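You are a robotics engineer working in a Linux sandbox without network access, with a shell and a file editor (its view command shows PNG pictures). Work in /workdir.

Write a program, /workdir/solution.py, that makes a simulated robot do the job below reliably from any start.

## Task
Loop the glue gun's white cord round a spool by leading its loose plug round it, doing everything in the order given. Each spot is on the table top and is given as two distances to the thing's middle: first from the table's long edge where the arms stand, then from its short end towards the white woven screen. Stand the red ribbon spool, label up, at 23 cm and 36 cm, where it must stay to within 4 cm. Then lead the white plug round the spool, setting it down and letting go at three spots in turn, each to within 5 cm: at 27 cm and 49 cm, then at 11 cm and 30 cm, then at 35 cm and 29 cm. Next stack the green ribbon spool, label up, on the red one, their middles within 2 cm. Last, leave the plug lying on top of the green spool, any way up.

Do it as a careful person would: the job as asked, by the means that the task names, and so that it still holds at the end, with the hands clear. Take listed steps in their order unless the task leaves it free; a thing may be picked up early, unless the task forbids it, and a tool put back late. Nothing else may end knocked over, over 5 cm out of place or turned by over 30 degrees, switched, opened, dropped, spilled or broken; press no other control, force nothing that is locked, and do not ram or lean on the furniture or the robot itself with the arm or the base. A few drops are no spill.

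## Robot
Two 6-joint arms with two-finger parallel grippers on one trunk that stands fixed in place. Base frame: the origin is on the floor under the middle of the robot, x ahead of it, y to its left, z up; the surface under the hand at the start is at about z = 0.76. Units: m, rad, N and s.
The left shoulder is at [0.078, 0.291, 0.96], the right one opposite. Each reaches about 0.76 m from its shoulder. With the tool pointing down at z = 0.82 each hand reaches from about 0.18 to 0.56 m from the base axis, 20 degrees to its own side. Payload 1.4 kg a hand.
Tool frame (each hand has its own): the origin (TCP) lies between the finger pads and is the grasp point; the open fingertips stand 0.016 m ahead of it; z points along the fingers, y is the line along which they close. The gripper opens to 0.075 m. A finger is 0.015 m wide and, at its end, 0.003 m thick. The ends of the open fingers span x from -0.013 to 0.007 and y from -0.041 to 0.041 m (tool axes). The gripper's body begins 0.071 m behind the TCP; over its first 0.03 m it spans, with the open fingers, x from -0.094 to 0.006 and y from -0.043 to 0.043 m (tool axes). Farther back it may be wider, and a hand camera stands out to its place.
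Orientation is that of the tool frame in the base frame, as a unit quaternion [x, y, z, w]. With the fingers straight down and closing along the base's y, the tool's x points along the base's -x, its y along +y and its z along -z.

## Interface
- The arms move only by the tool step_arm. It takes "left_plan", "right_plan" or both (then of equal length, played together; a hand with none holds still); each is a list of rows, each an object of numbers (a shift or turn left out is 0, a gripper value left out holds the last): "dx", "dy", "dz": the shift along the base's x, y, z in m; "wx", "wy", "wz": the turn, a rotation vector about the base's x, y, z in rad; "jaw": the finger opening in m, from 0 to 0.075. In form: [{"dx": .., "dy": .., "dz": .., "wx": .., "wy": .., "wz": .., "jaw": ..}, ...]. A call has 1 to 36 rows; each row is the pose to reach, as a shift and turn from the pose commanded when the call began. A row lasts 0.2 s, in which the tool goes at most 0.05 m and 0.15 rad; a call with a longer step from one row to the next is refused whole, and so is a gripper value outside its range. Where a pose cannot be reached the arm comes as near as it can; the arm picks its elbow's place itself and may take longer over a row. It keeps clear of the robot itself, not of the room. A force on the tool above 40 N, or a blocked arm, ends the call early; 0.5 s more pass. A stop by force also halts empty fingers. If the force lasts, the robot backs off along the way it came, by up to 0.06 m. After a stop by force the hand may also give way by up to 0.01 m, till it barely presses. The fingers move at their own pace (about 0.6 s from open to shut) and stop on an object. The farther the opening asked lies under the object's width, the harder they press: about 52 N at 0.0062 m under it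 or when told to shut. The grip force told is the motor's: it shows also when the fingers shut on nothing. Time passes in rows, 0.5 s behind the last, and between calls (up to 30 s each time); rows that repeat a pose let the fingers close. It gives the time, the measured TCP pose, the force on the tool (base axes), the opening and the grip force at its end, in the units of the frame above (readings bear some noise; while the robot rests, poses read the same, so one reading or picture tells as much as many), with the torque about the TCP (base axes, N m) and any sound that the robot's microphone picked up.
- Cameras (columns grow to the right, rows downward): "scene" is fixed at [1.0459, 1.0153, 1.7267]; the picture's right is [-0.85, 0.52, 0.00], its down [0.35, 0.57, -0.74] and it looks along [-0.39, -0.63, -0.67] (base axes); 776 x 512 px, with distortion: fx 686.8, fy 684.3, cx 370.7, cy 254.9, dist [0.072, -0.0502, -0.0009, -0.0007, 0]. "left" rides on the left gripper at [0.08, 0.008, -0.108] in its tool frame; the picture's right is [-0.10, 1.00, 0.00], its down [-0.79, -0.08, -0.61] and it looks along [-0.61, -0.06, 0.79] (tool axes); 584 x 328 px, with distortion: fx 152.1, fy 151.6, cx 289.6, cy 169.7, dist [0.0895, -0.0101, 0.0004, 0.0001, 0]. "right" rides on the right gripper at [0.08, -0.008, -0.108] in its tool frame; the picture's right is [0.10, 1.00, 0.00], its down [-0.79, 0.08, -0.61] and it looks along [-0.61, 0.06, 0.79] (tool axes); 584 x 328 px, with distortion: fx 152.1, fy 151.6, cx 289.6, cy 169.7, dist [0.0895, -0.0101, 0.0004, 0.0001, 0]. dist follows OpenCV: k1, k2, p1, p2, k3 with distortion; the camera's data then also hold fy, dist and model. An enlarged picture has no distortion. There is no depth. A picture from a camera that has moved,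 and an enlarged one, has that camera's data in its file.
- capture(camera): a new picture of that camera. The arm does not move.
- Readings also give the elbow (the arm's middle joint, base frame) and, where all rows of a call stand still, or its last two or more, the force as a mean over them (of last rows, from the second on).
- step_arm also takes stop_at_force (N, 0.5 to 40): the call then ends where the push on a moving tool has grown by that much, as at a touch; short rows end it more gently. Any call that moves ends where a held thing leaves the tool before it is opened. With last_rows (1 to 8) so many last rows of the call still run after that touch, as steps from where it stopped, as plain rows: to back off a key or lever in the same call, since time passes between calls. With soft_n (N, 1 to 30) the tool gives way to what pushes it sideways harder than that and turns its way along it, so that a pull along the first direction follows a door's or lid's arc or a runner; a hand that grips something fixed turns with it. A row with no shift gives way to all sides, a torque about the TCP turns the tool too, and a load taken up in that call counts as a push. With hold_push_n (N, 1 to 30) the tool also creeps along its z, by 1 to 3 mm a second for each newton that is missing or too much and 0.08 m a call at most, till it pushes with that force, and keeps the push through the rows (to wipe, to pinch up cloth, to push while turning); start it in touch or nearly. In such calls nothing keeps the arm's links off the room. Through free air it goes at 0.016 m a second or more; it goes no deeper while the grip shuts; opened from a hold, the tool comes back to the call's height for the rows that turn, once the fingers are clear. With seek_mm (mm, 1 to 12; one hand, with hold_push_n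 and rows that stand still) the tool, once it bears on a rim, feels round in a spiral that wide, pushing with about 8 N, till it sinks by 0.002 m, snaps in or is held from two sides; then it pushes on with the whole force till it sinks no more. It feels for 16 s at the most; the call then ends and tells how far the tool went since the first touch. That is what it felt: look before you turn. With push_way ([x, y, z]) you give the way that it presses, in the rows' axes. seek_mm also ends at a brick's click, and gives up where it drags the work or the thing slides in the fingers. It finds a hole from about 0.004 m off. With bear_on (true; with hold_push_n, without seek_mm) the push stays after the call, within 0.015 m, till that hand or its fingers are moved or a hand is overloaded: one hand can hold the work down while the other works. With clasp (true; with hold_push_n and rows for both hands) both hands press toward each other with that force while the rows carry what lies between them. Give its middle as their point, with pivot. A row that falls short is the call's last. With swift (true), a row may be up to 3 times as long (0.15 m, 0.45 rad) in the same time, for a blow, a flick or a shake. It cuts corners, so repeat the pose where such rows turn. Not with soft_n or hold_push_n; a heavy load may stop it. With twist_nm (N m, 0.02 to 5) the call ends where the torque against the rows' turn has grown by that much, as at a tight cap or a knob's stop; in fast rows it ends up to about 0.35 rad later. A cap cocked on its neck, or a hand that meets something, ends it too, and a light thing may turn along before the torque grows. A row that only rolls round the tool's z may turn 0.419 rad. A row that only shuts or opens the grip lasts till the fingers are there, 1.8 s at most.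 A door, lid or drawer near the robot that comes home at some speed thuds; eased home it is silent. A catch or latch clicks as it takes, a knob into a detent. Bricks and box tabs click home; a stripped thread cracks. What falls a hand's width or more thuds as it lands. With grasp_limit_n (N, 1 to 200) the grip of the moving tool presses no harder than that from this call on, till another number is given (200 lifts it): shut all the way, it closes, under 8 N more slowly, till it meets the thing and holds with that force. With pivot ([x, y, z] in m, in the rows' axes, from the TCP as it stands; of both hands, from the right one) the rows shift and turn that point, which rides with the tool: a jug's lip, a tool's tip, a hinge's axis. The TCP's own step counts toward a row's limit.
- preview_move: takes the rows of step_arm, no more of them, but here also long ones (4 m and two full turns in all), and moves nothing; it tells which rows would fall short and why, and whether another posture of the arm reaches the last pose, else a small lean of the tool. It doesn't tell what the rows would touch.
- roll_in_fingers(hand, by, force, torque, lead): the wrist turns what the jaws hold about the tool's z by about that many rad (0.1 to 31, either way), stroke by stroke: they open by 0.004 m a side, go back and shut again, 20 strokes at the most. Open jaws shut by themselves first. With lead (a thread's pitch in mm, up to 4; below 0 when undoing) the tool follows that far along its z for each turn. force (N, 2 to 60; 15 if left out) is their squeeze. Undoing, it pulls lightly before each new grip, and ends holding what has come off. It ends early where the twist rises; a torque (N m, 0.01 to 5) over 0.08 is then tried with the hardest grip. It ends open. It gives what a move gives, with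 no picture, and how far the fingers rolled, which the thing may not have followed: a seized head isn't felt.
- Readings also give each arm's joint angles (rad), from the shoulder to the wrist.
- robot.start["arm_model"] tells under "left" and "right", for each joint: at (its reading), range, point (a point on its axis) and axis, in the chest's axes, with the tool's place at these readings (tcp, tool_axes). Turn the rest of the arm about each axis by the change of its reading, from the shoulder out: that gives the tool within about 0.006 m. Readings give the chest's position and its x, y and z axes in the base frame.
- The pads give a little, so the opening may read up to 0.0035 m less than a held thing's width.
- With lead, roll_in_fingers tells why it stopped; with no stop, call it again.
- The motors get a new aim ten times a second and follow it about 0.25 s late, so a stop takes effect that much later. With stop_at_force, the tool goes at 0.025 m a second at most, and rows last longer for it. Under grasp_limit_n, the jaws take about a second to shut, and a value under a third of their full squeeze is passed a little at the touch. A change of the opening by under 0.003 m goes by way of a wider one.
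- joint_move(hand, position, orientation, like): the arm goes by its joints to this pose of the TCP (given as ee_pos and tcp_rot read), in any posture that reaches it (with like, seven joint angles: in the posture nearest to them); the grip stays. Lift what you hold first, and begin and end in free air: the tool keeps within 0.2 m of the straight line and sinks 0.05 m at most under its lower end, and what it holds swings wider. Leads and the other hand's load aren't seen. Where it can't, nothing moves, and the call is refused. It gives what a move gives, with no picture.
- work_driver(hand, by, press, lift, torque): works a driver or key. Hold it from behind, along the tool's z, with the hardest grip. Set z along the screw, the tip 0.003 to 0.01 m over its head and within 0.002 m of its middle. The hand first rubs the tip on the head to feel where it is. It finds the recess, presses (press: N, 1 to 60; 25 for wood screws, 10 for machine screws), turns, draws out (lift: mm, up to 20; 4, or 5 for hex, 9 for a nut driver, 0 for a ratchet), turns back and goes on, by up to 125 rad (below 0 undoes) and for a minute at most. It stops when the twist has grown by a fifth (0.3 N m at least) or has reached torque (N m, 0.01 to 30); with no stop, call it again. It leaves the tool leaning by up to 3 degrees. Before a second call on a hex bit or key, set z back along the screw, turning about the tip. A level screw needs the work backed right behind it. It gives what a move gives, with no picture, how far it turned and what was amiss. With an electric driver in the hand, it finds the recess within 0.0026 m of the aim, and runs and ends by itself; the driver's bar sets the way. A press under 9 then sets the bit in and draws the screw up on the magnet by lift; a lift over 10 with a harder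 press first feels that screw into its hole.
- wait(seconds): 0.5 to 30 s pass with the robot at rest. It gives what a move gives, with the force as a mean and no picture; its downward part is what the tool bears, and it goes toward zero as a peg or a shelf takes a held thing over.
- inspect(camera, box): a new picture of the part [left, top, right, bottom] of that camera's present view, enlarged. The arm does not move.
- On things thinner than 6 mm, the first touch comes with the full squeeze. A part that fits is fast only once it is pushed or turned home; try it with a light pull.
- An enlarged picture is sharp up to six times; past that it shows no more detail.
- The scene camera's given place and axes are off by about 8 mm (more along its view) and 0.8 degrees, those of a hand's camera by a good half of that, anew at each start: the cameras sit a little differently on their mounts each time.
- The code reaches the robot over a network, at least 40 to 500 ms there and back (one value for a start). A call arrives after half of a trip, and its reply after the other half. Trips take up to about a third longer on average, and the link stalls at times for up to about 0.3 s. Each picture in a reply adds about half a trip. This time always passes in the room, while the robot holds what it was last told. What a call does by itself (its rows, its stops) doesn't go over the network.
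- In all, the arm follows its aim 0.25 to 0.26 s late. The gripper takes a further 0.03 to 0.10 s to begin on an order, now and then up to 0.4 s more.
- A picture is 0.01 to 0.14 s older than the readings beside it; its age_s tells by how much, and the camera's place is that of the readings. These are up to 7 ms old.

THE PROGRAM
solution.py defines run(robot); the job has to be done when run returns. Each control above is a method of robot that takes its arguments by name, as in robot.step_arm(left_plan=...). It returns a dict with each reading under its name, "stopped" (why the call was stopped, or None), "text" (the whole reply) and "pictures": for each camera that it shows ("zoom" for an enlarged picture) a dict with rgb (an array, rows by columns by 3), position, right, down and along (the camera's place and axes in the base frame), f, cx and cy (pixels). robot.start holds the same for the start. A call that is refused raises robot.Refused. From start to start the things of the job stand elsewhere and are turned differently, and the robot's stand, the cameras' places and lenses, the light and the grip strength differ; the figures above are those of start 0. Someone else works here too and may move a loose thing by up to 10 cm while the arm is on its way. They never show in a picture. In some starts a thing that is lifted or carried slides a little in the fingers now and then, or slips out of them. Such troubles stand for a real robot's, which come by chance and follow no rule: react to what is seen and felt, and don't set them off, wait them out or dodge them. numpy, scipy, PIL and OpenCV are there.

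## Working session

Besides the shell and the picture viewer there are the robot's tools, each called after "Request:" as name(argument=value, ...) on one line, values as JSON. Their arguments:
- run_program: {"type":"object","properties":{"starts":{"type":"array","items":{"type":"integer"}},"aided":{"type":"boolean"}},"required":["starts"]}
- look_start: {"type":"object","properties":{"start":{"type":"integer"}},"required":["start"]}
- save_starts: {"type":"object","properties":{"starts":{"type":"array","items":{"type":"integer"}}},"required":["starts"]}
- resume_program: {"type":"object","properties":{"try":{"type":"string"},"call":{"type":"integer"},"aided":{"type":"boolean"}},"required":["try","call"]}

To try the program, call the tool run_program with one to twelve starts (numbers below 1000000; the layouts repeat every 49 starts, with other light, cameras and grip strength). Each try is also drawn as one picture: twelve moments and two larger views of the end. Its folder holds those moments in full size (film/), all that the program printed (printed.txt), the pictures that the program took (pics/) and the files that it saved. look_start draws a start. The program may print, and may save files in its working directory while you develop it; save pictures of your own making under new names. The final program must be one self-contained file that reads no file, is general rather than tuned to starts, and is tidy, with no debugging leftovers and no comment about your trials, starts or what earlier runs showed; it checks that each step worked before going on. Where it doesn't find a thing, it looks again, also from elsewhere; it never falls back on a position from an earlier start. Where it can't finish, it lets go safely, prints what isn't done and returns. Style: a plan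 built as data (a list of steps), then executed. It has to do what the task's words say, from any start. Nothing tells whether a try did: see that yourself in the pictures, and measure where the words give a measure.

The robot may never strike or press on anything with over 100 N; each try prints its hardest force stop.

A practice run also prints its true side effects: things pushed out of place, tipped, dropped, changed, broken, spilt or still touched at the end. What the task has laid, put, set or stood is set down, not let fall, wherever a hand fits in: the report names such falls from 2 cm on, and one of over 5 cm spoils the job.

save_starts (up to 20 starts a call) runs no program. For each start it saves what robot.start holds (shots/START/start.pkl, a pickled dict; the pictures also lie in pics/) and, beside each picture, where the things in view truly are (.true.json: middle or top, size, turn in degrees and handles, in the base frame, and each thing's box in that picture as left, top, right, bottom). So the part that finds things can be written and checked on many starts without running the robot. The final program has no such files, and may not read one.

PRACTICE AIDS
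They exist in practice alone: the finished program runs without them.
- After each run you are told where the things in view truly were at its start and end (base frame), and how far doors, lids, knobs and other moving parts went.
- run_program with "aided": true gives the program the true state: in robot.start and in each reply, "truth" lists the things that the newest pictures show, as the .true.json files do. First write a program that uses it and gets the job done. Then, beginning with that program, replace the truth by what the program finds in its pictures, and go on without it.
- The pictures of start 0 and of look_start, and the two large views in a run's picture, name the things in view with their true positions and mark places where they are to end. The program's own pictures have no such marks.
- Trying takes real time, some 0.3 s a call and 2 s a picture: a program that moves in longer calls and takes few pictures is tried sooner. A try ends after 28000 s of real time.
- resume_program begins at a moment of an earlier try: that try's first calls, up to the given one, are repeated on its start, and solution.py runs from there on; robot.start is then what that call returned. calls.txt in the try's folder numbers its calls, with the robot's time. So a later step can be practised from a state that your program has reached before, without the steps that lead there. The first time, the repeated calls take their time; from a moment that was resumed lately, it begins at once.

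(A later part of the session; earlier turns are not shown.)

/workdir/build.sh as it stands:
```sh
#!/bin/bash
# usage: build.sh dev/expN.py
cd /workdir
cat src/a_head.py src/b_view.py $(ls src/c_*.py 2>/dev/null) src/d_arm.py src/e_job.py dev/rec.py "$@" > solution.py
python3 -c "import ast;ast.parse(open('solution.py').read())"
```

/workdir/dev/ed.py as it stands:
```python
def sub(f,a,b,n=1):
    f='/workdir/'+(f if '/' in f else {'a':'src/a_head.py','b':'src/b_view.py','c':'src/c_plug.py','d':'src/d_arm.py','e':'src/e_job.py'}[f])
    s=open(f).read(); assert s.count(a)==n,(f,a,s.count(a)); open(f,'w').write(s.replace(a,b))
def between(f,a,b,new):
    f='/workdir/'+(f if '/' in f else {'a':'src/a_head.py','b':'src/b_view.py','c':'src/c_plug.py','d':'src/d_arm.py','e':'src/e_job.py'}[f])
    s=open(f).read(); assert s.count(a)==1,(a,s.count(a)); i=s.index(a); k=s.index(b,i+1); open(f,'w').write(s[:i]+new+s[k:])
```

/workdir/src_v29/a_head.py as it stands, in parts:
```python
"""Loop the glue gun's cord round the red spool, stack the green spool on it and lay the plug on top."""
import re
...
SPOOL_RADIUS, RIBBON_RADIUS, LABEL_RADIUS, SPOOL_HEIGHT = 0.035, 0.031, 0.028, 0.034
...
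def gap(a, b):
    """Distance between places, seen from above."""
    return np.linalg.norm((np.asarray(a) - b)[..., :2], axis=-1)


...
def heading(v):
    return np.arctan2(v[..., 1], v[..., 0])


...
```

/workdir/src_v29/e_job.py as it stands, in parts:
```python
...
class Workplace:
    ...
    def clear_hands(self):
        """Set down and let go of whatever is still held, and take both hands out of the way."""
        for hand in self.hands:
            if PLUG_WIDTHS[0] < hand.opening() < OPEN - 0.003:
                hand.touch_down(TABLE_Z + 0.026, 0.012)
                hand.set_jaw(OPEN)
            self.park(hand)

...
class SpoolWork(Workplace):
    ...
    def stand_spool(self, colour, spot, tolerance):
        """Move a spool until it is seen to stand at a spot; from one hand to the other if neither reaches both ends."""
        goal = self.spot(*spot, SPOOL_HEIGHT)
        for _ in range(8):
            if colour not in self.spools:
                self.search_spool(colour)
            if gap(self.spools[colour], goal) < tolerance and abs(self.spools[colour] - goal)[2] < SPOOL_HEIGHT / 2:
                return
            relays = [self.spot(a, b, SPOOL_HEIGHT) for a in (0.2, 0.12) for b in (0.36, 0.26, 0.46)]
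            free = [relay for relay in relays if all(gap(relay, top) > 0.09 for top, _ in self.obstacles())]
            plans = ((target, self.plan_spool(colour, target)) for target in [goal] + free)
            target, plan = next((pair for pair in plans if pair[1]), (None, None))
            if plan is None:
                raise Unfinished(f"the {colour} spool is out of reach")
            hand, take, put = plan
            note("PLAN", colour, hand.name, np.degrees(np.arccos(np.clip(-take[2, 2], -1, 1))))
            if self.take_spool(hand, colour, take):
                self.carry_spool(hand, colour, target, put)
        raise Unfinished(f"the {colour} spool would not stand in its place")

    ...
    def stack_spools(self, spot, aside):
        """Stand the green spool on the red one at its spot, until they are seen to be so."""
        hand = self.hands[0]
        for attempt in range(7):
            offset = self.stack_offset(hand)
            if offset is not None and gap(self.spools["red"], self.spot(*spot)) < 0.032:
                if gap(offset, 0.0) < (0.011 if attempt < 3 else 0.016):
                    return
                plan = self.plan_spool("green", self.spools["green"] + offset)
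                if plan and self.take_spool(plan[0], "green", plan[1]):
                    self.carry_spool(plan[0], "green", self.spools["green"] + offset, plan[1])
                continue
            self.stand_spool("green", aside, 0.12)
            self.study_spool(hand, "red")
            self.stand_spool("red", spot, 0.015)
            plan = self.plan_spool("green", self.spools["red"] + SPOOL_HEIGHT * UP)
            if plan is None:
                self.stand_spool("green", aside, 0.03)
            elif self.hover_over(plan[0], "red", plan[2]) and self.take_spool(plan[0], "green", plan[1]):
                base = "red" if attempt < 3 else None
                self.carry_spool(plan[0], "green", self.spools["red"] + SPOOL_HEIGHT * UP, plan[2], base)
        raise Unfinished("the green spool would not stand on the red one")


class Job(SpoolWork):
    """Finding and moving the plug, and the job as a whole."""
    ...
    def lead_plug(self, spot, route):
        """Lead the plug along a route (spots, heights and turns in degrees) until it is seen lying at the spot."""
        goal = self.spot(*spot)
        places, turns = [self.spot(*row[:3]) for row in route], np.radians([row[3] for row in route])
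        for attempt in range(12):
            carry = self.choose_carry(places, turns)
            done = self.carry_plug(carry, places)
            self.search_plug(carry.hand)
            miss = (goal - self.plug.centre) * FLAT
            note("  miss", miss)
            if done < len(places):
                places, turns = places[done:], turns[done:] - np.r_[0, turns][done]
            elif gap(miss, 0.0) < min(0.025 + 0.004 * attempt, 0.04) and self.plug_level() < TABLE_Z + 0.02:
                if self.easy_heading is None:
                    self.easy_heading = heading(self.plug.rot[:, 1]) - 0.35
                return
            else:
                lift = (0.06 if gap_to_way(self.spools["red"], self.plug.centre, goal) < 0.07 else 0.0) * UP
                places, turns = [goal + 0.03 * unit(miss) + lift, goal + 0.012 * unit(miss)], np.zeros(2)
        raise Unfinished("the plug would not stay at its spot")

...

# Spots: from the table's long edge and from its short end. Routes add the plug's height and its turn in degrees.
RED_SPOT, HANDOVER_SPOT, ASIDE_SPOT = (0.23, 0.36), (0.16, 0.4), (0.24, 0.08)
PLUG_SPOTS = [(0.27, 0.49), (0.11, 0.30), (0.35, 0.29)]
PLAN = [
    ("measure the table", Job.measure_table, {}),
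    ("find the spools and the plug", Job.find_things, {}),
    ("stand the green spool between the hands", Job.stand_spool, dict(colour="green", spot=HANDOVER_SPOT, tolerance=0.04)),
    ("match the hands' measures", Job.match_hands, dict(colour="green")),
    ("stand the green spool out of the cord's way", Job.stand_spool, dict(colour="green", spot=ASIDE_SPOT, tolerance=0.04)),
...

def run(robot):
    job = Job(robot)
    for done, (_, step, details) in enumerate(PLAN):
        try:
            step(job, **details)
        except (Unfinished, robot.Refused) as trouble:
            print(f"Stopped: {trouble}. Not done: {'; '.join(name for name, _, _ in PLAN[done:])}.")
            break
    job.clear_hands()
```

```bash
cd /workdir && sed -n '/STEP lay/,$p' runs/032_start330/log.txt | cut -c1-150 | grep -v "WAY\|heights" | head -90
```

```text
STEP lay the plug on the green spool call 330
  plan left 0.9488 [-40. -23.  -6.  -0.]
  plan right 3.6153 [-63. -17.  29.  -0.]
   spool green l [ 0.2 -0.4  6.5] 1.20 err [ 0.3  0.7 -0.3] i 72 call 333
   TRACK 0.08 [15.6  6.8  0.8] 29/-20/164 el32 | [13.7  6.2  2.1] 30.0 28 i 73 call 336
  down -0.0108 -0.0219 r 0.5892 [13.1  5.8  4.   2.4  4.2  4.   3.1  3.1  2.7  0.   0.3  0.1]
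   TRACK -0.34 [15.   6.3  2.2] 16/-15/154 el6 | [13.7  6.2  2.1] 30.0 28 i 74 call 351
  opening 0.0345 [-0.0041  0.0007 -0.0049] level -0.0087
   INHAND grip [ 0.2 -0.3 -1.7] 10.0 34 0.0345 i 75
   INHAND over [ 0.7 -0.5 -1.3] 51.0 34 0.0345 i 76
  down -0.0073 -0.0128 r 0.4641 [9.2 5.3 4.  3.5 4.4 4.  0.3 0.3]
   HELD [-0.4 -0.5  8.4] 0.034
end.h plug [-1.2 -1.8  8.9] 50.0 34 [ 0.1 -1.5  1.7] [ 0.  -1.1  5.1] call 371 t 610.7
   spool green l [-1.5  0.6  6. ] 1.29 err [ 0.2  0.6 -0.8] i 78 call 377
   spool green l [-0.9 -0.2  5.2] 1.37 err [ 0.8 -0.2 -1.6] i 79 call 380
   FOOT [ 0.9 -0.8  0. ] [-0.1 -1.2  3.4] [-1.7 -0.   6.8] i 80
   FIND -0.05 [0.1 0.6 2.7] -157/-25/18 el76 | [ 4.9 -6.7  2. ] 82.0 8 i 81 call 384
   FIND 0.10 [ 4.1 -4.2  7. ] 79/-22/-7 el62 | [ 4.9 -6.7  2. ] 82.0 8 i 81 call 384
   spool green l [-1.8  0.7  6. ] 1.12 err [-0.1  0.7 -0.8] i 82 call 385
  on top? [ 0.0139 -0.0124  0.0292] 0.833 False 0.0906
   FIND -0.18 [-1.5 -0.6  0.1] -159/-11/170 el75 | [ 4.9 -6.7  2. ] 82.0 8 i 85 call 389
   FIND 0.17 [ 4.  -3.3  9.4] 85/-13/4 el62 | [ 4.9 -6.7  2. ] 82.0 8 i 85 call 389
   PLUG none i 86
   FIND 0.66 [ 4.9 -6.3  1.8] 79/-1/6 el60 | [ 4.9 -6.7  2. ] 82.0 8 i 87 call 395
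   FIND 0.11 [ 3.9 -2.5  8.3] 77/13/23 el61 | [ 4.9 -6.7  2. ] 82.0 8 i 87 call 395
   PLUG 0.69 [ 4.8 -5.9  3. ] 79/-6/3 el65 | [ 4.9 -6.7  2. ] 82.0 8 i 88 call 398
  plan left 1.2537 [  6.  17. -11.  -0.]
  plan right 0.52 [-46.  11.  -0.  -0.]
   FIND 0.66 [ 5.3 -5.8  2. ] 80/-2/-3 el65 | [ 4.9 -6.7  2. ] 82.0 8 i 89 call 403
   FIND 0.57 [ 5.1 -6.3  3.1] 79/19/1 el66 | [ 4.9 -6.7  2. ] 82.0 8 i 89 call 403
   PLUG 0.69 [ 5.3 -6.2  3. ] 79/-6/-1 el61 | [ 4.9 -6.7  2. ] 82.0 8 i 90 call 406
   PLUG 0.56 [ 5.3 -6.2  3.1] 78/-6/-1 el60 | [ 4.9 -6.7  2. ] 82.0 8 i 90 call 406
  plan right 0.4282 [-46.   6.  -0.  -0.]
   spool green r [-1.6  0.5  6.8] 1.45 err [0.1 0.5 0. ] i 91 call 409
   TRACK 0.31 [ 5.  -6.2  2.9] 84/-12/1 el29 | [ 4.9 -6.7  2. ] 82.0 8 i 92 call 412
  down -0.0053 -0.0189 r 0.5726 [11.8  4.   4.4  0.8  1.5  3.3  5.2  1.4  0.3  0.2]
   TRACK -0.13 [ 4.9 -5.8  3. ] 89/-5/0 el2 | [ 4.9 -6.7  2. ] 82.0 8 i 93 call 426
  opening 0.0296 [-0.0025 -0.0021 -0.0013] level -0.0006
   INHAND grip [ 0.2 -0.1  0.2] 83.0 9 0.0296 i 94
   INHAND over [0.1 0.2 0.4] 77.0 8 0.0296 i 95
  down -0.0046 -0.0145 r 0.5536 [9.9 5.  4.1 3.7 4.4 1.7 0.6 0. ]
   HELD [-2.1  0.4  9.2] 0.03
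end.h plug [-2.2  0.6  8.8] 78.0 7 [-0.1 -1.2  1.7] [-1.7 -0.   5.1] call 448 t 769.0
   spool green r [-1.5  0.2  7.1] 1.12 err [0.2 0.2 0.3] i 97 call 454
   spool green r [-1.2  0.3  6.7] 1.28 err [ 0.5  0.3 -0.1] i 98 call 457
   FOOT [ 1.5 -1.4  0. ] [-0.1 -1.2  3.4] [-1.7 -0.   6.8] i 99
   FIND 0.23 [-1.4  2.8  4.8] 73/-52/17 el79 | [-1.6  1.9  8.5] 65.0 72 i 100 call 463
   FIND 0.26 [-1.   3.3  8.6] -109/-45/9 el78 | [-1.6  1.9  8.5] 65.0 72 i 100 call 463
   PLUG none i 101
   PLUG 0.26 [-1.   3.5  8.9] 72/-69/8 el57 | [-1.6  1.9  8.5] 65.0 72 i 101 call 466
  plan left 1.0099 [-46.  -0.   6.  34.]
  plan right 1.5035 [63. -0. -0. -0.]
   TRACK 0.42 [-1.5  2.3  8.5] 74/-70/12 el71 | [-1.6  1.9  8.5] 65.0 72 i 102 call 469
   TRACK 0.41 [-1.3  1.9  8.1] 79/-73/16 el73 | [-1.6  1.9  8.5] 65.0 72 i 103 call 471
  opening 0.0296 [ 0.0019  0.0006 -0.0032] level 0.0502
   INHAND grip [ 0.2  0.4 -0. ] 65.0 78 0.0296 i 104
   INHAND over [ 0.5  0.4 -0.6] 98.0 80 0.0296 i 105
  down 0.0095 -0.0214 r 0.5618 [19.  10.9  2.7  1.6  2.8  1.3  1.1]
   HELD [11.9  5.1  5.2] 0.03
end.h plug [11.5  5.2  6. ] 97.0 82 [ 0.5 -1.7  1.7] [-1.2 -0.8  5.1] call 487 t 847.4
   FIND 0.53 [12.7  1.7  1.7] 86/5/10 el57 | [12.7  1.4  2. ] 84.0 11 i 107 call 493
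   PLUG 0.63 [12.3  2.1  3. ] 84/-4/5 el59 | [12.7  1.4  2. ] 84.0 11 i 108 call 496
  miss [-0.0025  0.0364 -0.    ]
  plan left 0.7958 [52. 11. -6. 26.]
  plan right 4.7969 [-63. -29.  23. -17.]
   TRACK 0.30 [12.8  0.8  2. ] 83/-7/3 el23 | [12.7  1.4  2. ] 84.0 11 i 109 call 499
  down -0.0082 -0.0218 r 0.5838 [12.4  6.4  3.   3.8  3.6  2.5  3.7  3.   0.   0.2  0.8]
   TRACK 0.20 [13.2 -0.1  2. ] 88/0/4 el-3 | [12.7  1.4  2. ] 84.0 11 i 110 call 514
  opening 0.0298 [-0.0018 -0.003  -0.0026] level -0.0075
   INHAND grip [-0.1 -0.3 -0.9] 92.0 20 0.0298 i 111
   INHAND over [-0.  -0.2 -1.1] 107.0 18 0.0298 i 112
  down -0.0158 -0.0141 r 0.5601 [15.9 -6.2  0.5  0.9 -0.4  2.9  3.6  4.3  3.7  5.   3.6  4.1  2.7  0.4  0.4]
   HELD [12.6  6.7  1.2] 0.03
end.h plug [12.2  7.5  2. ] 107.0 20 [ 0.5 -1.7  1.7] [-1.2 -0.8  5.1] call 543 t 936.9
   FIND 0.64 [12.2  7.2  1.4] 89/-2/-5 el67 | [12.  7.  2.] 89.0 10 i 114 call 549
   PLUG 0.71 [11.7  7.5  3. ] 87/-6/-0 el63 | [12.  7.  2.] 89.0 10 i 115 call 552
  miss [ 0.0027 -0.0178 -0.    ]
   spool green l [-0.6 -0.9  5.3] 1.39 err [ 0.6 -0.1 -1.5] i 116 call 555
   FOOT [ 1.1 -0.5  0. ] [ 0.5 -1.7  3.4] [-1.2 -0.8  6.8] i 117
   spool green l [-0.9 -0.7  6.2] 1.23 err [ 0.3  0.1 -0.6] i 118 call 559
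   spool green l [-0.8 -0.8  6.2] 1.26 err [ 0.4  0.  -0.6] i 119 call 563
  at [ 0.001  -0.0004 -0.0004] [-0.002  -0.0005  0.0003]
  opening 0.0689
  down 0.0002 -0.0114 r 0.4784 [11.   6.2  3.3  5.1  1.9  0.5]
   spool green l [ 0.4 -1.1  6.3] 1.24 err [ 0.4  0.3 -0.5] i 120 call 577
   spool green l [ 0.5 -1.4  5.5] 1.38 err [ 0.5  0.  -1.3] i 121 call 580
   FOOT [0.  0.1 0. ] [ 0.5 -1.7  3.4] [ 0.  -1.4  6.8] i 122
  plan left 0.8137 [  0.  -0. -11.  -0.]
  plan right 3.2433 [-57. -17. -11.  -0.]
   spool green l [-0.2 -1.3  6.4] 1.25 err [-0.2  0.1 -0.4] i 123 call 584
```

```bash
cd /workdir && sed -n '/STEP lead the plug to the third/,/STEP stack/p' runs/032_start325/log.txt | cut -c1-150 | grep -v "heights" | head -70
```

```text
STEP lead the plug to the third spot call 248
  plan left 0.2258 [-29.  -0.  -0.  -0.]
  plan right 4.9279 [-57.  29. -11.  77.]
   FIND 0.91 [-13.    4.6   1.1] -1/13/-11 el65 | [-13.9   6.    2.1] -7.0 4 i 54 call 253
   PLUG 0.91 [-13.3   5.6   3.1] -3/6/-8 el67 | [-13.9   6.    2.1] -7.0 4 i 55 call 256
  plan left 0.2259 [-29.  -0.  -0.  -0.]
   TRACK 0.65 [-11.8   5.6   1.9] -6/19/-10 el44 | [-13.9   6.    2.1] -7.0 4 i 56 call 259
  down 0.0001 -0.0163 r 0.3504 [11.9  4.1  4.5  3.5  2.9  0.3  0.3  0.3]
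   TRACK 0.32 [-12.3   5.8   2.8] -8/4/-5 el21 | [-13.9   6.    2.1] -7.0 4 i 57 call 270
  opening 0.0295 [-0.0051  0.0038 -0.0028] level 0.0011
   INHAND grip [0.7 0.1 0.1] -5.0 9 0.0295 i 58
   WAY 0 l [-12.6   5.8  21.9] off [ 0.  -0.   0.8] 1 0.0295
   WAY 1 l [-13.2   7.7  22.5] off [-0.2  0.2  0.2] 0 0.0295
   WAY 2 l [-2.  15.4 20.6] off [ 0.4 -0.1  0.1] 1 0.0295
   WAY 3 l [12.6  9.8 15.3] off [ 0.  -0.1 -0.6] 1 0.0295
   WAY 4 l [12.1  8.2  5.6] off [-0.4  0.  -0.9] 1 0.0295
   INHAND over [ 0.8 -0.1  0.1] -15.0 9 0.0295 i 59
  down -0.0052 -0.0161 r 0.5534 [13.  10.3  5.1  3.9  3.5  4.3  0.7  0.7]
   HELD [12.   8.   2.5] 0.029
s3.h plug [11.4  8.   2. ] -15.0 8 [ 0.3 -0.2  1.7] [-1.4 28.1  1.7] call 291 t 486.7
   FIND 0.66 [14.9  5.4  1.1] -31/5/4 el58 | [13.2  7.   2. ] -32.0 2 i 61 call 297
   PLUG 0.78 [14.4  6.6  3. ] -30/3/2 el61 | [13.2  7.   2. ] -32.0 2 i 62 call 300
  miss [-0.035   0.0095 -0.    ]
  plan left 0.24 [-34.  -0.  -0.  -0.]
  plan right 5.3854 [-52.  23.  23.  43.]
   TRACK 0.55 [14.7  6.3  2.5] -30/26/-1 el41 | [13.2  7.   2. ] -32.0 2 i 63 call 303
  down -0.0005 -0.0206 r 0.5909 [11.7  4.8 -0.2  3.8  5.   2.8  0.4  0.2  0.2]
   TRACK 0.44 [14.1  6.8  3.2] -32/-4/-1 el15 | [13.2  7.   2. ] -32.0 2 i 64 call 315
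  opening 0.0294 [-0.0002 -0.0008 -0.0004] level 0.0025
   INHAND grip [ 1.2 -0.3  0.2] -32.0 3 0.0294 i 65
   WAY 0 l [14.   6.7  5.6] off [0.2 0.  0.8] 0 0.0294
   WAY 1 l [7.9 8.6 3.9] off [-0.1 -0.1  0.7] 0 0.0294
   WAY 2 l [9.7 8.  5.3] off [-0.2  0.  -0.6] 1 0.0294
   INHAND over [ 1.1 -0.3  0.1] -32.0 3 0.0294 i 66
  down -0.0008 -0.0149 r 0.536 [12.4  8.1  5.6  1.8  5.4  0.2  0.2]
   HELD [10.   7.9  2.8] 0.029
s3.h plug [9.2 8.  2. ] -32.0 4 [ 0.3 -0.2  1.7] [-1.4 28.1  1.7] call 335 t 558.5
   FIND 0.64 [13.4  4.6  1.3] -30/-3/1 el62 | [12.  6.  2.] -31.0 4 i 68 call 341
   PLUG 0.77 [13.2  5.6  3. ] -30/-1/3 el60 | [12.  6.  2.] -31.0 4 i 69 call 344
  miss [-0.0224  0.0198 -0.    ]
  plan left 0.2089 [-29.  -0.  -0.  -0.]
  plan right 4.9859 [-57.  11.  23.  34.]
   TRACK 0.50 [13.3  5.5  3. ] -29/-8/0 el41 | [12.  6.  2.] -31.0 4 i 70 call 347
  down -0.0026 -0.019 r 0.5828 [10.8  4.4  0.2  0.9  5.5  6.1  0.2  0.3  0.2]
   TRACK 0.44 [13.9  5.1  2.7] -20/1/4 el21 | [12.  6.  2.] -31.0 4 i 71 call 359
  opening 0.0293 [-0.0011 -0.0001 -0.0044] level 0.0027
   INHAND grip [ 1.3 -0.3 -0.4] -31.0 4 0.0293 i 72
   WAY 0 l [13.   5.5  5.4] off [ 0.3 -0.1  0.7] 1 0.0293
   WAY 1 l [8.4 9.5 4. ] off [0.1 0.2 0.6] 0 0.0293
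   WAY 2 l [9.9 8.7 5.3] off [-0.2 -0.2 -0.7] 1 0.0293
   INHAND over [ 1.2 -0.2 -0.5] -31.0 3 0.0293 i 73
  down -0.0071 -0.0175 r 0.5392 [11.   7.6  3.3  4.   4.   3.2  3.3  0.2  0.1]
   HELD [10.4  8.3  2.2] 0.029
s3.h plug [9.2 8.7 2.1] -31.0 2 [ 0.3 -0.2  1.7] [-1.4 28.1  1.7] call 380 t 629.0
   FIND 0.82 [10.4  7.4  1.3] -30/2/-3 el68 | [9.3 8.7 2. ] -31.0 3 i 75 call 386
   PLUG 0.84 [10.4  8.3  3. ] -29/-0/-1 el64 | [9.3 8.7 2. ] -31.0 3 i 76 call 389
  miss [ 0.0052 -0.0072 -0.    ]
s3 plug [9.3 8.7 2. ] -31.0 3 [ 0.3 -0.2  1.7] [-1.4 28.1  1.7] call 390 t 652.0
STEP stack the green spool on the red one call 390
```

```bash
cd /workdir && rm -rf src_v32 && cp -r src src_v32 && cd dev && python3 - <<'EOF'
from ed import *
sub('a','"""Loop the glue gun\'s cord round the red spool, stack the green spool on it and lay the plug on top."""',
 '"""Lead the glue gun\'s plug round the red spool, stack the green spool on that and lay the plug on top."""')
sub('e','''abs(self.spools[colour] - goal)[2] < SPOOL_HEIGHT / 2:
                return
''','''abs(self.spools[colour] - goal)[2] < SPOOL_HEIGHT / 2:
                return gap(self.spools[colour], goal)
''')
sub('e','''(0.011 if attempt < 3 else 0.016):
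                    return
''','''(0.011 if attempt < 3 else 0.016):
                    return gap(offset, 0.0)
''')
sub('e','''                    self.easy_heading = heading(self.plug.rot[:, 1]) - 0.35
                return
''','''                    self.easy_heading = heading(self.plug.rot[:, 1]) - 0.35
                return gap(miss, 0.0)
''')
sub('e','''# Spots: from the table's long edge and from its short end. Routes add the plug's height and its turn in degrees.
''','''# Spots: from the table's long edge and from its short end. Routes add the plug's height and its turn in degrees.
# The springy cord would push the light spool off its spot, so the routes round it lift the cord clear of it.
''')
between('e','def run(robot):','    job.clear_hands()','''def run(robot):
    job = Job(robot)
    for done, (name, step, details) in enumerate(PLAN):
        try:
            miss = step(job, **details)
        except (Unfinished, robot.Refused) as trouble:
            print(f"Stopped: {trouble}. Not done: {'; '.join(left for left, _, _ in PLAN[done:])}.")
            break
        print(f"Done: {name}." if miss is None else f"Done: {name}, seen {100 * miss:.1f} cm off.")
''')
EOF
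cd .. && tail -20 src/e_job.py && cat src/b_view.py
```

```text
        (0.31, 0.5, 0.01, 0), (0.2, 0.51, 0.01, -5), (0.26, 0.5, 0.0, -15)])),
    ("lead the plug to the second spot", Job.lead_plug, dict(spot=PLUG_SPOTS[1], route=[
        (0.13, 0.45, 0.16, -10), (0.06, 0.28, 0.14, -25), (0.105, 0.3, 0.0, -25)])),
    ("lead the plug to the third spot", Job.lead_plug, dict(spot=PLUG_SPOTS[2], route=[
        (0.11, 0.28, 0.18, 0), (0.23, 0.21, 0.16, -5), (0.37, 0.27, 0.1, -10), (0.36, 0.285, 0.0, -10)])),
    ("stack the green spool on the red one", Job.stack_spools, dict(spot=RED_SPOT, aside=ASIDE_SPOT)),
    ("lay the plug on the green spool", Job.lay_plug, dict(spot=RED_SPOT, aside=ASIDE_SPOT, rest=PLUG_SPOTS[2])),
]


def run(robot):
    job = Job(robot)
    for done, (name, step, details) in enumerate(PLAN):
        try:
            miss = step(job, **details)
        except (Unfinished, robot.Refused) as trouble:
            print(f"Stopped: {trouble}. Not done: {'; '.join(left for left, _, _ in PLAN[done:])}.")
            break
        print(f"Done: {name}." if miss is None else f"Done: {name}, seen {100 * miss:.1f} cm off.")
    job.clear_hands()
# ---------------------------------------------------------------- seeing

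class View:
    """A picture together with the geometry of the camera that took it."""

    def __init__(self, picture, shift=0.0):
        self.rgb = picture["rgb"].astype(np.float32)
        self.position = np.array(picture["position"]) + shift
        self.axes = np.array([picture["right"], picture["down"], picture["along"]])
        self.focal = np.array([picture["f"], picture.get("fy", picture["f"])])
        self.centre = np.array([picture["cx"], picture["cy"]])
        self.dist = np.array(picture.get("dist", np.zeros(5)), float)
        self.size = np.array(self.rgb.shape[1::-1])
        self.clear = np.ones(self.rgb.shape[:2], np.uint8)

    def hide(self, solids):
        """Mark what lies behind these convex solids as not shown."""
        for corners in solids:
            cv2.fillConvexPoly(self.clear, cv2.convexHull(self.project(corners).round().astype(np.int32)), 0)

    def project(self, points):
        """Pixels of points in the base frame."""
        local = (points - self.position) @ self.axes.T
        x, y = np.moveaxis(local[..., :2] / np.maximum(local[..., 2:], 1e-4), -1, 0)
        field = np.sum((np.maximum(abs(self.centre), abs(self.size - self.centre)) / self.focal) ** 2)
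        r2 = np.minimum(x * x + y * y, min(field, 4.5))
        k1, k2, _, _, k3 = self.dist
        scale = 1 + r2 * (k1 + r2 * (k2 + r2 * k3))
        return np.clip(np.stack([x * scale, y * scale], -1) * self.focal + self.centre, -2e4, 2e4)

    def rays(self, pixels):
        flat = (np.reshape(pixels, (-1, 1, 2)) - self.centre) / self.focal
        flat = cv2.undistortPoints(flat, np.eye(3), self.dist)[:, 0]
        return unit(np.c_[flat, np.ones(len(flat))] @ self.axes).reshape(np.shape(pixels)[:-1] + (3,))

    def nearest(self, point, guess, doubt, depth_doubt=np.inf):
        """The place on the line of sight through a point that best suits a guess (doubt by axis) and the point's depth."""
        sight = point - self.position
        weights, own = sight / doubt ** 2, sight @ sight / depth_doubt ** 2
        return self.position + sight * ((guess - self.position) @ weights + own) / (sight @ weights + own)

    def sample(self, points):
        """The picture resampled at a grid of points, and which of them it shows."""
        pixels = self.project(points).astype(np.float32)
        shown = cv2.remap(self.clear, pixels, None, cv2.INTER_NEAREST) > 0
        return cv2.remap(self.rgb, pixels, None, cv2.INTER_LINEAR, borderMode=cv2.BORDER_REPLICATE), shown

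    def from_above(self, centre, half, step):
        """The level of centre seen from above, rows along x and columns along y: picture, shown, points."""
        x, y = (np.arange(-round(h / step), round(h / step) + 1) * step for h in np.broadcast_to(half, 2))
        points = centre + np.stack(np.meshgrid(x, y, [0.0], indexing="ij"), -1)[:, :, 0]
        return (*self.sample(points), points)


def blur(image, sigma):
    return cv2.GaussianBlur(image.astype(np.float32), (0, 0), sigma)


def correlate(image, kernel):
    return cv2.filter2D(image.astype(np.float32), -1, kernel.astype(np.float32), borderType=cv2.BORDER_CONSTANT)


def table_colour(view):
    """The colour of the bare table top in this picture."""
    rgb, shown, _ = view.from_above(np.array([0.45, 0.0, TABLE_Z]), (0.2, 0.3), 0.005)
    pixels = rgb[shown] if shown.sum() > 50 else view.rgb.reshape(-1, 3)
    light = pixels.sum(1)
    return np.median(pixels[light >= np.percentile(light, 40)], axis=0)


def find_edge(points, weight, inward, spread=0.2):
    """The straight line through the most edge points, as (point on it, inward normal), or None."""
    best = (0.0, None, None)
    for angle in np.arange(-spread, spread, 0.003):
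        normal = turn_z(angle) @ inward
        offsets = points @ normal
        votes, bins = np.histogram(offsets, np.arange(-1.5, 1.5, 0.002), weights=weight)
        votes = ndimage.uniform_filter1d(votes, 3) * 3
        if votes.max() > best[0]:
            best = (votes.max(), normal, bins[votes.argmax()] + 0.001)
    support, normal, offset = best
    if support < 0.08:
        return None
    on_line = points[abs(points @ normal - offset) < 0.004]
    middle = on_line.mean(0)
    across = np.r_[np.linalg.svd((on_line - middle)[:, :2], full_matrices=False)[2][1], 0.0]
    return middle, across * np.sign(across @ inward), support


def table_edge(view, inward, centre, half):
    """The table top's edge that faces the given way, within half of centre."""
    step = 0.002
    rgb, shown, points = view.from_above(at_height(centre, TABLE_Z), half, step)
    tone = np.log(blur(rgb, 1.0) + 8) - np.log(table_colour(view) + 8)
    light = tone.mean(2)
    like_table = shown & (light > -0.75) & (np.ptp(tone, axis=2) < 0.22)
    axis, sign = int(abs(inward[1])), int(inward.sum())
    rise = sign * np.gradient(light, axis=axis)
    inside = np.roll(ndimage.uniform_filter1d(like_table * 1.0, 13, axis), -9 * sign, axis)
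    outside = np.roll(ndimage.uniform_filter1d(light, 9, axis), 6 * sign, axis)
    crest = (rise > 0.035) & (rise >= ndimage.maximum_filter1d(rise, 5, axis))
    crest &= (inside > 0.9) & (outside < np.roll(light, -4 * sign, axis) - 0.2)
    crest &= ndimage.binary_erosion(shown, iterations=5)
    return find_edge(points[crest], np.full(crest.sum(), step), inward)


def colour_share(rgb, white, colour):
    """How red or green each pixel is, from 0 to 1."""
    r, g, b = np.moveaxis(rgb / white, -1, 0)
    if colour == "red":
        return np.clip(((r - np.maximum(g, b)) / (r + 0.1) - 0.12) / 0.2, 0, 1)
    return np.clip(((g - np.maximum(r, b - 0.03)) / (g + 0.1) - 0.04) / 0.1, 0, 1)


def ring(inner, outer):
    """An averaging kernel over a ring, radii in pixels."""
    n = int(outer) + 2
    radius = np.hypot(*np.mgrid[-n:n + 1, -n:n + 1])
    kernel = np.clip(radius - inner + 0.5, 0, 1) * np.clip(outer - radius + 0.5, 0, 1)
    return kernel / kernel.sum()


def ring_angles(kernel):
    """The direction of each pixel of a kernel from its middle."""
    n = len(kernel) // 2
    return np.arctan2(*np.mgrid[-n:n + 1, -n:n + 1][::-1])


def spot_spool(view, colour, centre, half):
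    """Rough middle of the top of the spool of this colour within half of centre, or None."""
    step = 0.003
    rgb, shown, points = view.from_above(centre, half, step)
    share = colour_share(rgb, table_colour(view), colour) * shown
    score = correlate(share, ring(-1, 0.028 / step)) - 2 * correlate(share, ring(0.075 / step, 0.09 / step))
    best = np.unravel_index(score.argmax(), score.shape)
    return points[best] if score[best] > 0.1 else None


def edge_tensor(rgb, sigma, floor):
    """Strength of edges (0 to 1) times cos and sin of twice their normal's angle."""
    tone = np.log(blur(rgb, sigma) + 10)
    tone = np.dstack([tone.mean(2), 2 * (tone[..., 2] - tone[..., 0])])
    a, b = np.gradient(tone, axis=(0, 1))
    aa, bb, ab = (a * a).sum(2), (b * b).sum(2), (a * b).sum(2)
    norm = aa + bb + floor ** 2
    return (aa - bb) / norm, 2 * ab / norm


def ribbon_band(eye, scale, step):
    """An averaging kernel over the ribbon that shows beside a spool's top, given the eye's place from that top."""
    drop, rim = 0.028 / (0.028 + eye[2] / scale), SPOOL_RADIUS * scale / step
    shift = eye[:2] * drop / step
    n = int(rim + min(abs(shift).max(), rim))
    x, y = np.mgrid[-n:n + 1, -n:n + 1]
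    band = (np.hypot(x - shift[0], y - shift[1]) < RIBBON_RADIUS * scale * (1 - drop) / step - 2) & (np.hypot(x, y) > rim + 2)
    return band / max(band.sum(), 0.5 * rim ** 2)


def measure_spool(view, colour, guess):
    """Middle of a spool's top from its label, rim and ribbon, whose size gives the distance; None if they don't show."""
    step, white = 0.0007, table_colour(view)
    rgb, shown, points = view.from_above(guess, 0.075, step)
    cos2, sin2 = (part * shown for part in edge_tensor(rgb, 1.2, 0.02))
    share = (colour_share(rgb, white, colour) - 2 * colour_share(rgb, white, OTHER_COLOUR[colour])) * shown
    unlike_rim = abs(share) + np.clip((0.45 - (rgb / white).mean(2)) / 0.2, 0, 1) * shown
    best, top = 0.56, None
    for scale in np.arange(0.76, 1.28, 0.012):
        label, rim = LABEL_RADIUS * scale / step, SPOOL_RADIUS * scale / step
        score = 0.3 * correlate(share, ring(label - 5, label - 2)) - 0.5 * correlate(unlike_rim, ring(label + 2, rim - 2))
        for radius, weight in ((label, 0.6), (rim, 0.4)):
            kernel = ring(radius - 0.7, radius + 0.7)
            angle = 2 * ring_angles(kernel)
            score += weight * (correlate(cos2, kernel * np.cos(angle)) + correlate(sin2, kernel * np.sin(angle)))
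        score /= np.maximum(correlate(shown, ring(label, rim)), 0.65)
        score += 0.3 * correlate(share, ribbon_band(view.position - guess, scale, step))
        if score.max() > best:
            middle = points[np.unravel_index(score.argmax(), score.shape)]
            best, top = score.max(), view.position + (middle - view.position) / scale
    measure_spool.best = best  # DEV
    return top


def label_hidden(view, colour, top):
    """The share of a spool's label that something broader than its print, or than a cord, hides."""
    rgb, shown, points = view.from_above(top, 0.04, 0.001)
    label = shown & (gap(points, top) < LABEL_RADIUS - 0.002)
    other = ndimage.binary_opening(colour_share(rgb, table_colour(view), colour) < 0.3, ring(-1, 5) > 0)
    return (other & label).sum() / max(label.sum(), 1000)


def measure_foot(view, colour, guess):
    """Middle of a spool's foot on the level of guess, from the near lower edge of its ribbon; None if that is hidden."""
    step = 0.001
    rgb, shown, points = view.from_above(guess, 0.08, step)
    share, score = colour_share(rgb, table_colour(view), colour) * shown, 0.0
    for inner, outer, weight in ((-0.003, 0.0, 1), (0.0, 0.003, -1), (0.003, 0.03, -2)):
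        kernel = ring((RIBBON_RADIUS + inner) / step, (RIBBON_RADIUS + outer) / step)
        kernel *= np.cos(ring_angles(kernel) - heading(view.position - guess)) > 0.4
        score = score + weight * correlate(share, kernel / kernel.sum())
    best = np.unravel_index(score.argmax(), score.shape)
    return points[best] if score[best] > 0.25 else None


def camera_shift(view, pos, rot, opening):
    """How far a hand camera truly sits from its stated place (tool axes), judged by the fingertips; or None."""
    step, n = 0.00025, 28
    middle = pos + rot @ FINGERTIP
    sight = unit(middle - view.position)
    across = unit(rot[:, 1] - sight * (sight @ rot[:, 1]))
    back = np.cross(across, sight) * -np.sign(np.cross(across, sight) @ rot[:, 0])
    rows, cols = np.mgrid[-n:n + 1, -n:n + 1] * step
    tips, strengths = [], []
    for side in (-1, 1):
        nominal = middle + side * rot[:, 1] * (opening / 2 + 0.001)
        a, b = np.mgrid[-90:91, -90:91] * step
        points = nominal + a[..., None] * back + side * b[..., None] * across
        light = np.log(blur(view.sample(points)[0].mean(2), 1.0) + 10)
        inside = (rows > 0) & (cols > -0.0009 - 0.1 * rows) & (cols < 0.0011 + 0.62 * rows)
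        outside = ndimage.binary_dilation(inside, iterations=7) & ~inside
        score = correlate(light, outside / outside.sum() - inside / inside.sum())[n:-n, n:-n]
        best = np.unravel_index(score.argmax(), score.shape)
        tips.append(points[n:-n, n:-n][best])
        strengths.append(score[best])
    apart = tips[1] - tips[0]
    scale = (opening + 0.002) / np.linalg.norm(apart)
    if min(strengths) < 0.5 or abs(scale - 1) > 0.1 or abs(unit(apart) @ back) > 0.04:
        return None
    return rot.T @ (middle - view.position - scale * (np.mean(tips, 0) - view.position))
```

```bash
cd /workdir && cat src/c_plug.py
```

```text
# The plug's own axes: x across its pins, y along its cord, z from the pins to its back. Origin: its body's middle.
PLUG_HALF, PLUG_ROUND = np.array([0.015, 0.017, 0.011]), 0.006
PIN_PLACE, PIN_RADIUS, PIN_LENGTH = 0.0095, 0.002, 0.019
SLEEVE_RADIUS, SLEEVE_LENGTH, CORD_RADIUS = 0.0042, 0.0155, 0.0019
Plug = namedtuple("Plug", "score centre rot")
PLUG_FAINT, PLUG_SURE = 0.12, 0.24  # the least scores of a plug in one picture and, as a mean, in two

# What a part's outline gains from an edge along it (two layers), pays for its length and gains from a whiter inside.
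BODY_WEIGHTS, LEAD_WEIGHTS, PIN_WEIGHTS = np.float32([(1, 1, cost, white, white) for cost, white in
                                                      ((0.48, 0.28), (0.7, 0.68), (0.42, 0.0))])


def plug_rods():
    """The plug as short round rods: middle, direction, radius, length, the two faces they join and weights."""
    rods = []

    def add(a, b, radius, count, weights, faces=np.zeros((2, 3))):
        a, b = np.array(a), np.array(b)
        for part in (np.arange(count) + 0.5) / count:
            for side in (-1, 1):
                rods.append((a + part * (b - a), side * unit(b - a), radius, np.linalg.norm(b - a) / count, faces, weights))

    core = PLUG_HALF - PLUG_ROUND
    for i in range(3):
        along, u, v = np.roll(np.eye(3), -i, axis=0)
        for faces in np.array([(u, v), (u, -v), (-u, v), (-u, -v)]):
            add((faces.sum(0) - 1.2 * along) * core, (faces.sum(0) + 1.2 * along) * core, PLUG_ROUND, 4, BODY_WEIGHTS, faces)
    root, end = PLUG_HALF[1], PLUG_HALF[1] + SLEEVE_LENGTH
    add((0, root, 0), (0, end, 0), SLEEVE_RADIUS, 3, LEAD_WEIGHTS)
    add((0, end, 0), (0, end + 0.01, 0), CORD_RADIUS, 2, LEAD_WEIGHTS)
    for x in (-PIN_PLACE, PIN_PLACE):
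        add((x, 0, -PLUG_HALF[2]), (x, 0, -PLUG_HALF[2] - PIN_LENGTH), PIN_RADIUS, 4, PIN_WEIGHTS)
    return [np.array(part, np.float32) for part in zip(*rods)]


def plug_marks():
    """Points on the body's bare faces and on its rounded creases: place, direction (none on a face), faces."""
    middle, way, radius, _, faces, _ = (part[::4] for part in RODS)
    marks = [(m + r * unit(f.sum(0)), w, f) for m, w, r, f in zip(middle, way, radius, faces) if f.any()]
    for face in np.array([(1, 0, 0), (-1, 0, 0), (0, -1, 0), (0, 0, 1)]):
        for a, b in np.mgrid[-1:2, -1:2].reshape(2, -1).T:
            inside = 0.8 * (a * np.roll(face, 1) + b * np.roll(face, 2)) * (PLUG_HALF - PLUG_ROUND)
            marks.append((face * PLUG_HALF + inside, np.zeros(3), (face, face)))
    return [np.array(part, np.float32) for part in zip(*marks)]


RODS = plug_rods()
MARKS = plug_marks()


def plug_extent(rot, way):
    """How far plugs so turned reach from their middle in a direction."""
    return (RODS[2] + (way @ rot) @ RODS[0].T).max(-1)


def plug_outline(centre, rot, eye):
    """The outline that plugs at these poses show to the eye: points, directions and visible lengths."""
    middle, way, radius, length, faces, _ = RODS
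    rot = rot.astype(np.float32)
    sight = unit((eye - centre).astype(np.float32)[:, None] @ rot - middle)
    normal = np.cross(way, sight)
    lengths = length * np.linalg.norm(normal, axis=-1)
    normal = unit(normal + 1e-9)
    points = middle + radius[:, None] * normal
    lengths *= ((normal * faces[:, 0]).sum(-1) >= 0) & ((normal * faces[:, 1]).sum(-1) >= 0)
    slabs = (np.float32([-1, 1])[:, None, None, None] * np.float32(PLUG_HALF - 0.002) - points) / (sight + 1e-9)
    behind = (slabs.min(0).max(-1) < slabs.max(0).min(-1)) & (slabs.max(0).min(-1) > 0) & ~faces.any((1, 2))
    back = np.swapaxes(rot, 1, 2)
    return centre[:, None] + points @ back, way @ back, lengths * ~behind


class EdgeMap:
    """The sharp edges and the shading of a view, on a plane through a point and square to the line of sight."""

    STEP = 0.0006

    def __init__(self, view, centre, half):
        self.eye, self.half = view.position, round(half / self.STEP)
        sight = unit(centre - self.eye)
        across = unit(np.cross(view.axes[1], sight))
        self.axes = np.array([across, np.cross(sight, across), sight])
        self.focal = np.linalg.norm(centre - self.eye) / self.STEP
        rows, cols = np.mgrid[-self.half:self.half + 1, -self.half:self.half + 1] * self.STEP
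        self.points = centre + cols[..., None] * self.axes[0] + rows[..., None] * self.axes[1]
        rgb, shown = view.sample(self.points)
        r, g, b = np.moveaxis(np.log(rgb + 10), 2, 0)
        green = np.maximum(g - (r + b) / 2 - np.percentile(g - (r + b) / 2, 30) - 0.08, 0)
        tone = np.dstack([(r + g + b) / 3, b - r - 2 * green])
        fine, middle, coarse = (np.array(np.gradient(blur(tone, sigma), axis=(0, 1))) for sigma in (0.9, 2.0, 4.0))
        b, a = fine * np.clip(1 - (fine * coarse).sum(0) / ((fine * fine).sum(0) + 1e-9), 0, 1)
        aa, bb, ab = (a * a).sum(2), (b * b).sum(2), (a * b).sum(2)
        noise = max(2.5 * np.sqrt(np.median((aa + bb)[shown])), 0.003) if shown.any() else 1.0
        norm = np.maximum(aa + bb, 0.8 * ndimage.maximum_filter(aa + bb, 3)) + noise ** 2
        b, a = middle[..., 1] / np.sqrt((middle[..., 1] ** 2).sum(0) + 0.008 ** 2)
        layers = [(aa - bb) / norm, 2 * ab / norm, np.ones_like(norm), a, b]
        self.sharp = blur(np.where(shown[..., None], np.dstack(layers), [0, 0, 0.8, 0, 0]), 0.55)
        self.soft = blur(self.sharp, 1.5) * np.float32([1.4, 1.4, 1, 1.2, 1.2])
        b, a = middle[..., 0]
        norm = a * a + b * b + 0.007 ** 2
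        self.shade = np.dstack([(a * a - b * b) / norm, 2 * a * b / norm, 0.5 - (a * a + b * b) / norm])
        self.shade = (self.shade * shown[..., None]).astype(np.float32)

    def pixels(self, points):
        local = (points - self.eye) @ self.axes.T
        return (local[..., :2] / local[..., 2:] * self.focal + self.half).astype(np.float32)

    def lines(self, points, ways):
        """Pixels of short lines, and their directions in the map."""
        pixels = self.pixels(points)
        return pixels, heading(self.pixels(points + 0.002 * ways) - pixels)

    @staticmethod
    def factors(angle):
        """What turns the map's layers into the evidence for an outline with this direction."""
        return np.stack([-np.cos(2 * angle), -np.sin(2 * angle), -np.ones_like(angle), np.sin(angle), -np.cos(angle)], -1)

    def outline(self, centre, rot):
        """Pixels along the outlines of plugs at these poses, with their directions and their weights."""
        points, ways, lengths = plug_outline(centre, rot, self.eye)
        kept = np.argsort(-lengths, axis=1)[:, :56]
        poses = np.arange(len(kept))[:, None]
        return (*self.lines(points[poses, kept], ways[poses, kept]), lengths[poses, kept, None] / 0.1 * RODS[5][kept])

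    def match(self, centre, rot, soft=False):
        """How well the edges and the shading agree with plugs at these poses."""
        pixels, angle, weights = self.outline(centre, rot)
        found = cv2.remap(self.soft if soft else self.sharp, pixels, None, cv2.INTER_LINEAR)
        score = (found * self.factors(angle) * weights).sum((1, 2))
        place, way, faces = MARKS
        back = np.swapaxes(rot, 1, 2)
        facing = np.einsum("nk,mfk->nmf", (unit(self.eye - centre)[:, None] @ rot)[:, 0], faces).min(-1)
        pixels, angle = self.lines(centre[:, None] + place @ back, way @ back)
        found = cv2.remap(self.shade, pixels, None, cv2.INTER_LINEAR)
        crease = 0.037 * np.clip(facing / 0.3 - 0.5, 0, 1) * (1 + (found[..., :2] * self.factors(angle)[..., :2]).sum(-1))
        face = 0.058 * np.clip(facing / 0.7 - 0.4, 0, 1) * found[..., 2]
        return score + np.where(way.any(1), crease, face).sum(-1)

    def scan(self, centre, rots, within):
        """For each orientation, the best score of the outline alone and its place within a distance of centre."""
        reach = round(within / self.STEP / 2)
        layers = np.moveaxis(self.sharp @ (self.factors(np.float32(np.arange(24) * np.pi / 12)) * BODY_WEIGHTS).T, 2, 0)
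        layers = np.array([blur(ndimage.maximum_filter(layer, 3), 1.0)[::2, ::2] for layer in layers])
        windows = np.lib.stride_tricks.sliding_window_view(layers, (2 * reach + 1,) * 2, (1, 2))
        pixels, angle, weights = self.outline(centre + np.zeros((len(rots), 1)), rots)
        cols, rows = np.moveaxis(np.clip((pixels / 2).round().astype(int) - reach, 0, windows.shape[1] - 1), 2, 0)
        found, step = [], 2 * np.linalg.norm(centre - self.eye) / self.focal
        for kind, row, col, share, rot in zip((angle * 12 / np.pi).round().astype(int) % 24, rows, cols, weights[..., 0], rots):
            score = np.tensordot(share.astype(np.float32), windows[kind, row, col], 1)
            down, right = np.array(np.unravel_index(score.argmax(), score.shape)) - reach
            found.append(Plug(score.max(), centre + step * (right * self.axes[0] + down * self.axes[1]), rot))
        return found


def refine_plug(edges, plug, level, stages):
    """Improve a pose of the plug by ever finer random trials; poses in which it rests on the level are favoured."""
    def score(centres, rots, soft=False):
        lifted = centres[:, 2] - level - plug_extent(rots, -UP)
        strain = (rots[:, 2, 1] / 0.6) ** 2 + (1 - rots[:, 2, 2]) ** 2 + np.minimum((lifted / 0.011) ** 2, 8)
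        return edges.match(centres, rots, soft) - 0.02 * strain

    _, centre, rot = plug
    spread = np.array([0.0012, 0.0012, min(0.055 * edges.focal * edges.STEP, 0.01), 0.17, 0.17, 0.17])
    for stage in stages:
        steps = np.random.default_rng(stage).standard_normal((80, 6)) * spread * 0.92 ** stage
        frame = np.array([*edges.axes[:2], unit(centre - edges.eye)])
        scores = score(centre + steps[:, :3] @ frame, Rotation.from_rotvec(steps[:, 3:]).as_matrix() @ rot, stage < 6)
        step = steps[np.argsort(-scores)[:6]].mean(0)
        centre, rot = centre + step[:3] @ frame, Rotation.from_rotvec(step[3:]).as_matrix() @ rot
    return Plug(score(centre[None], rot[None])[0], centre, rot)


def best_apart(plugs, count):
    """The best of these poses, leaving out those that are much like a better one."""
    kept = []
    for plug in sorted(plugs, key=lambda plug: -plug.score):
        if len(kept) < count and all(gap(plug.centre, o.centre) > 0.01 or np.trace(plug.rot.T @ o.rot) < 2.65 for o in kept):
            kept.append(plug)
    return kept


def find_plug(view, guess, within, level):
    """The likeliest poses of a plug that rests on a level within a distance of the guess."""
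    angles = grid(np.arange(0, 360, 12), (-50, -20, 0, 20, 45), (0, -20, 20, -45, 45, -65, 65, -90, 90, -125, 125, 180))
    rots = Rotation.from_euler("ZXY", np.transpose(angles), degrees=True).as_matrix()
    doubt, centre = np.array([within / 2, within / 2, 0.008]), guess
    for within, rots, sizes in ((within, rots[::3], [1.0]), (0.012, rots, [0.9, 1.0, 1.1])):
        centre = view.nearest(centre, at_height(guess, level + 0.026), doubt)
        edges = EdgeMap(view, centre, within + 0.055)
        starts = [plug for size in sizes for plug in edges.scan(edges.eye + (centre - edges.eye) / size, rots, within)]
        if len(sizes) == 1:
            starts = [plug._replace(centre=view.nearest(plug.centre, at_height(guess, level + 0.026), doubt)) for plug in starts]
        found = best_apart([refine_plug(edges, plug, level, range(0, 10, 2)) for plug in best_apart(starts, 16)], 4)
        centre = found[0].centre
    found = best_apart([refine_plug(edges, plug, level, range(2, 18)) for plug in found], 4)
    twins = [found[0]._replace(rot=found[0].rot @ twin) for twin in Rotation.create_group("O").as_matrix()]
    twins = best_apart([refine_plug(edges, plug, level, (5, 8, 11)) for plug in twins], 3)
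    found += [refine_plug(edges, plug, level, range(2, 18)) for plug in twins]
    return best_apart(found, 3)


def track_plug(view, plug, within, level):
    """The pose of a plug that is turned about as given and lies within a distance of the given place."""
    edges = EdgeMap(view, plug.centre, within + 0.055)
    rots = Rotation.from_rotvec(0.17 * np.r_[np.zeros((1, 3)), np.eye(3), -np.eye(3)]).as_matrix() @ plug.rot
    starts = [start for size in (0.9, 1.0, 1.1) for start in edges.scan(edges.eye + (plug.centre - edges.eye) / size, rots, within)]
    return best_apart([refine_plug(edges, start, level, range(4, 18)) for start in best_apart(starts, 4)], 1)[0]


def agreed_plug(views, found, level):
    """The pose that suits two views best, given the poses found in each; None if they agree on none.

    Its score is the lower, the farther the lines of sight cross from where a plug on this level would be.
    """
    pairs = [(plug, track_plug(views[1], plug, 0.03, level)) for plug in found[0]]
    pairs += [(track_plug(views[0], plug, 0.03, level), plug) for plug in found[1]]
    pairs = [(a, b) for a, b in pairs if min(a.score, b.score) > PLUG_FAINT and angle_between(a.rot, b.rot) < 0.5]
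    pair = max(pairs, key=lambda pair: pair[0].score + pair[1].score, default=None)
    if pair is None or pair[0].score + pair[1].score < 2 * PLUG_SURE:
        return None
    scores, centres, rots = map(np.array, zip(*pair))
    rot = Rotation.from_matrix(rots).mean(scores).as_matrix()
    eyes = np.array([view.position for view in views])
    sights = centres - eyes
    crossing = eyes + sights * np.linalg.lstsq(sights.T * [1, -1], eyes[1] - eyes[0], rcond=None)[0][:, None]
    resting, seen = level + plug_extent(rot, -UP), np.array([crossing[:, 2].mean(), centres[:, 2].mean()])
    height = resting if (abs(seen - resting) < 0.016).any() else np.median([resting, *seen])
    note("     heights", *np.round((np.array([crossing[:, 2].mean(), *centres[:, 2]]) - level - plug_extent(rot, -UP)) * 1000), "miss", np.linalg.norm(crossing[0] - crossing[1]), scores)
    score = scores.mean() - 10 * max(abs(seen[0] - resting) - 0.015, 0.0)
    centre = (eyes + sights * (height - eyes[:, 2:]) / sights[:, 2:]).mean(0)
    return Plug(score, centre, rot) if score > PLUG_FAINT else None
```

```bash
cd /workdir && ./build.sh dev/x.py
```

```text
(no output)
```

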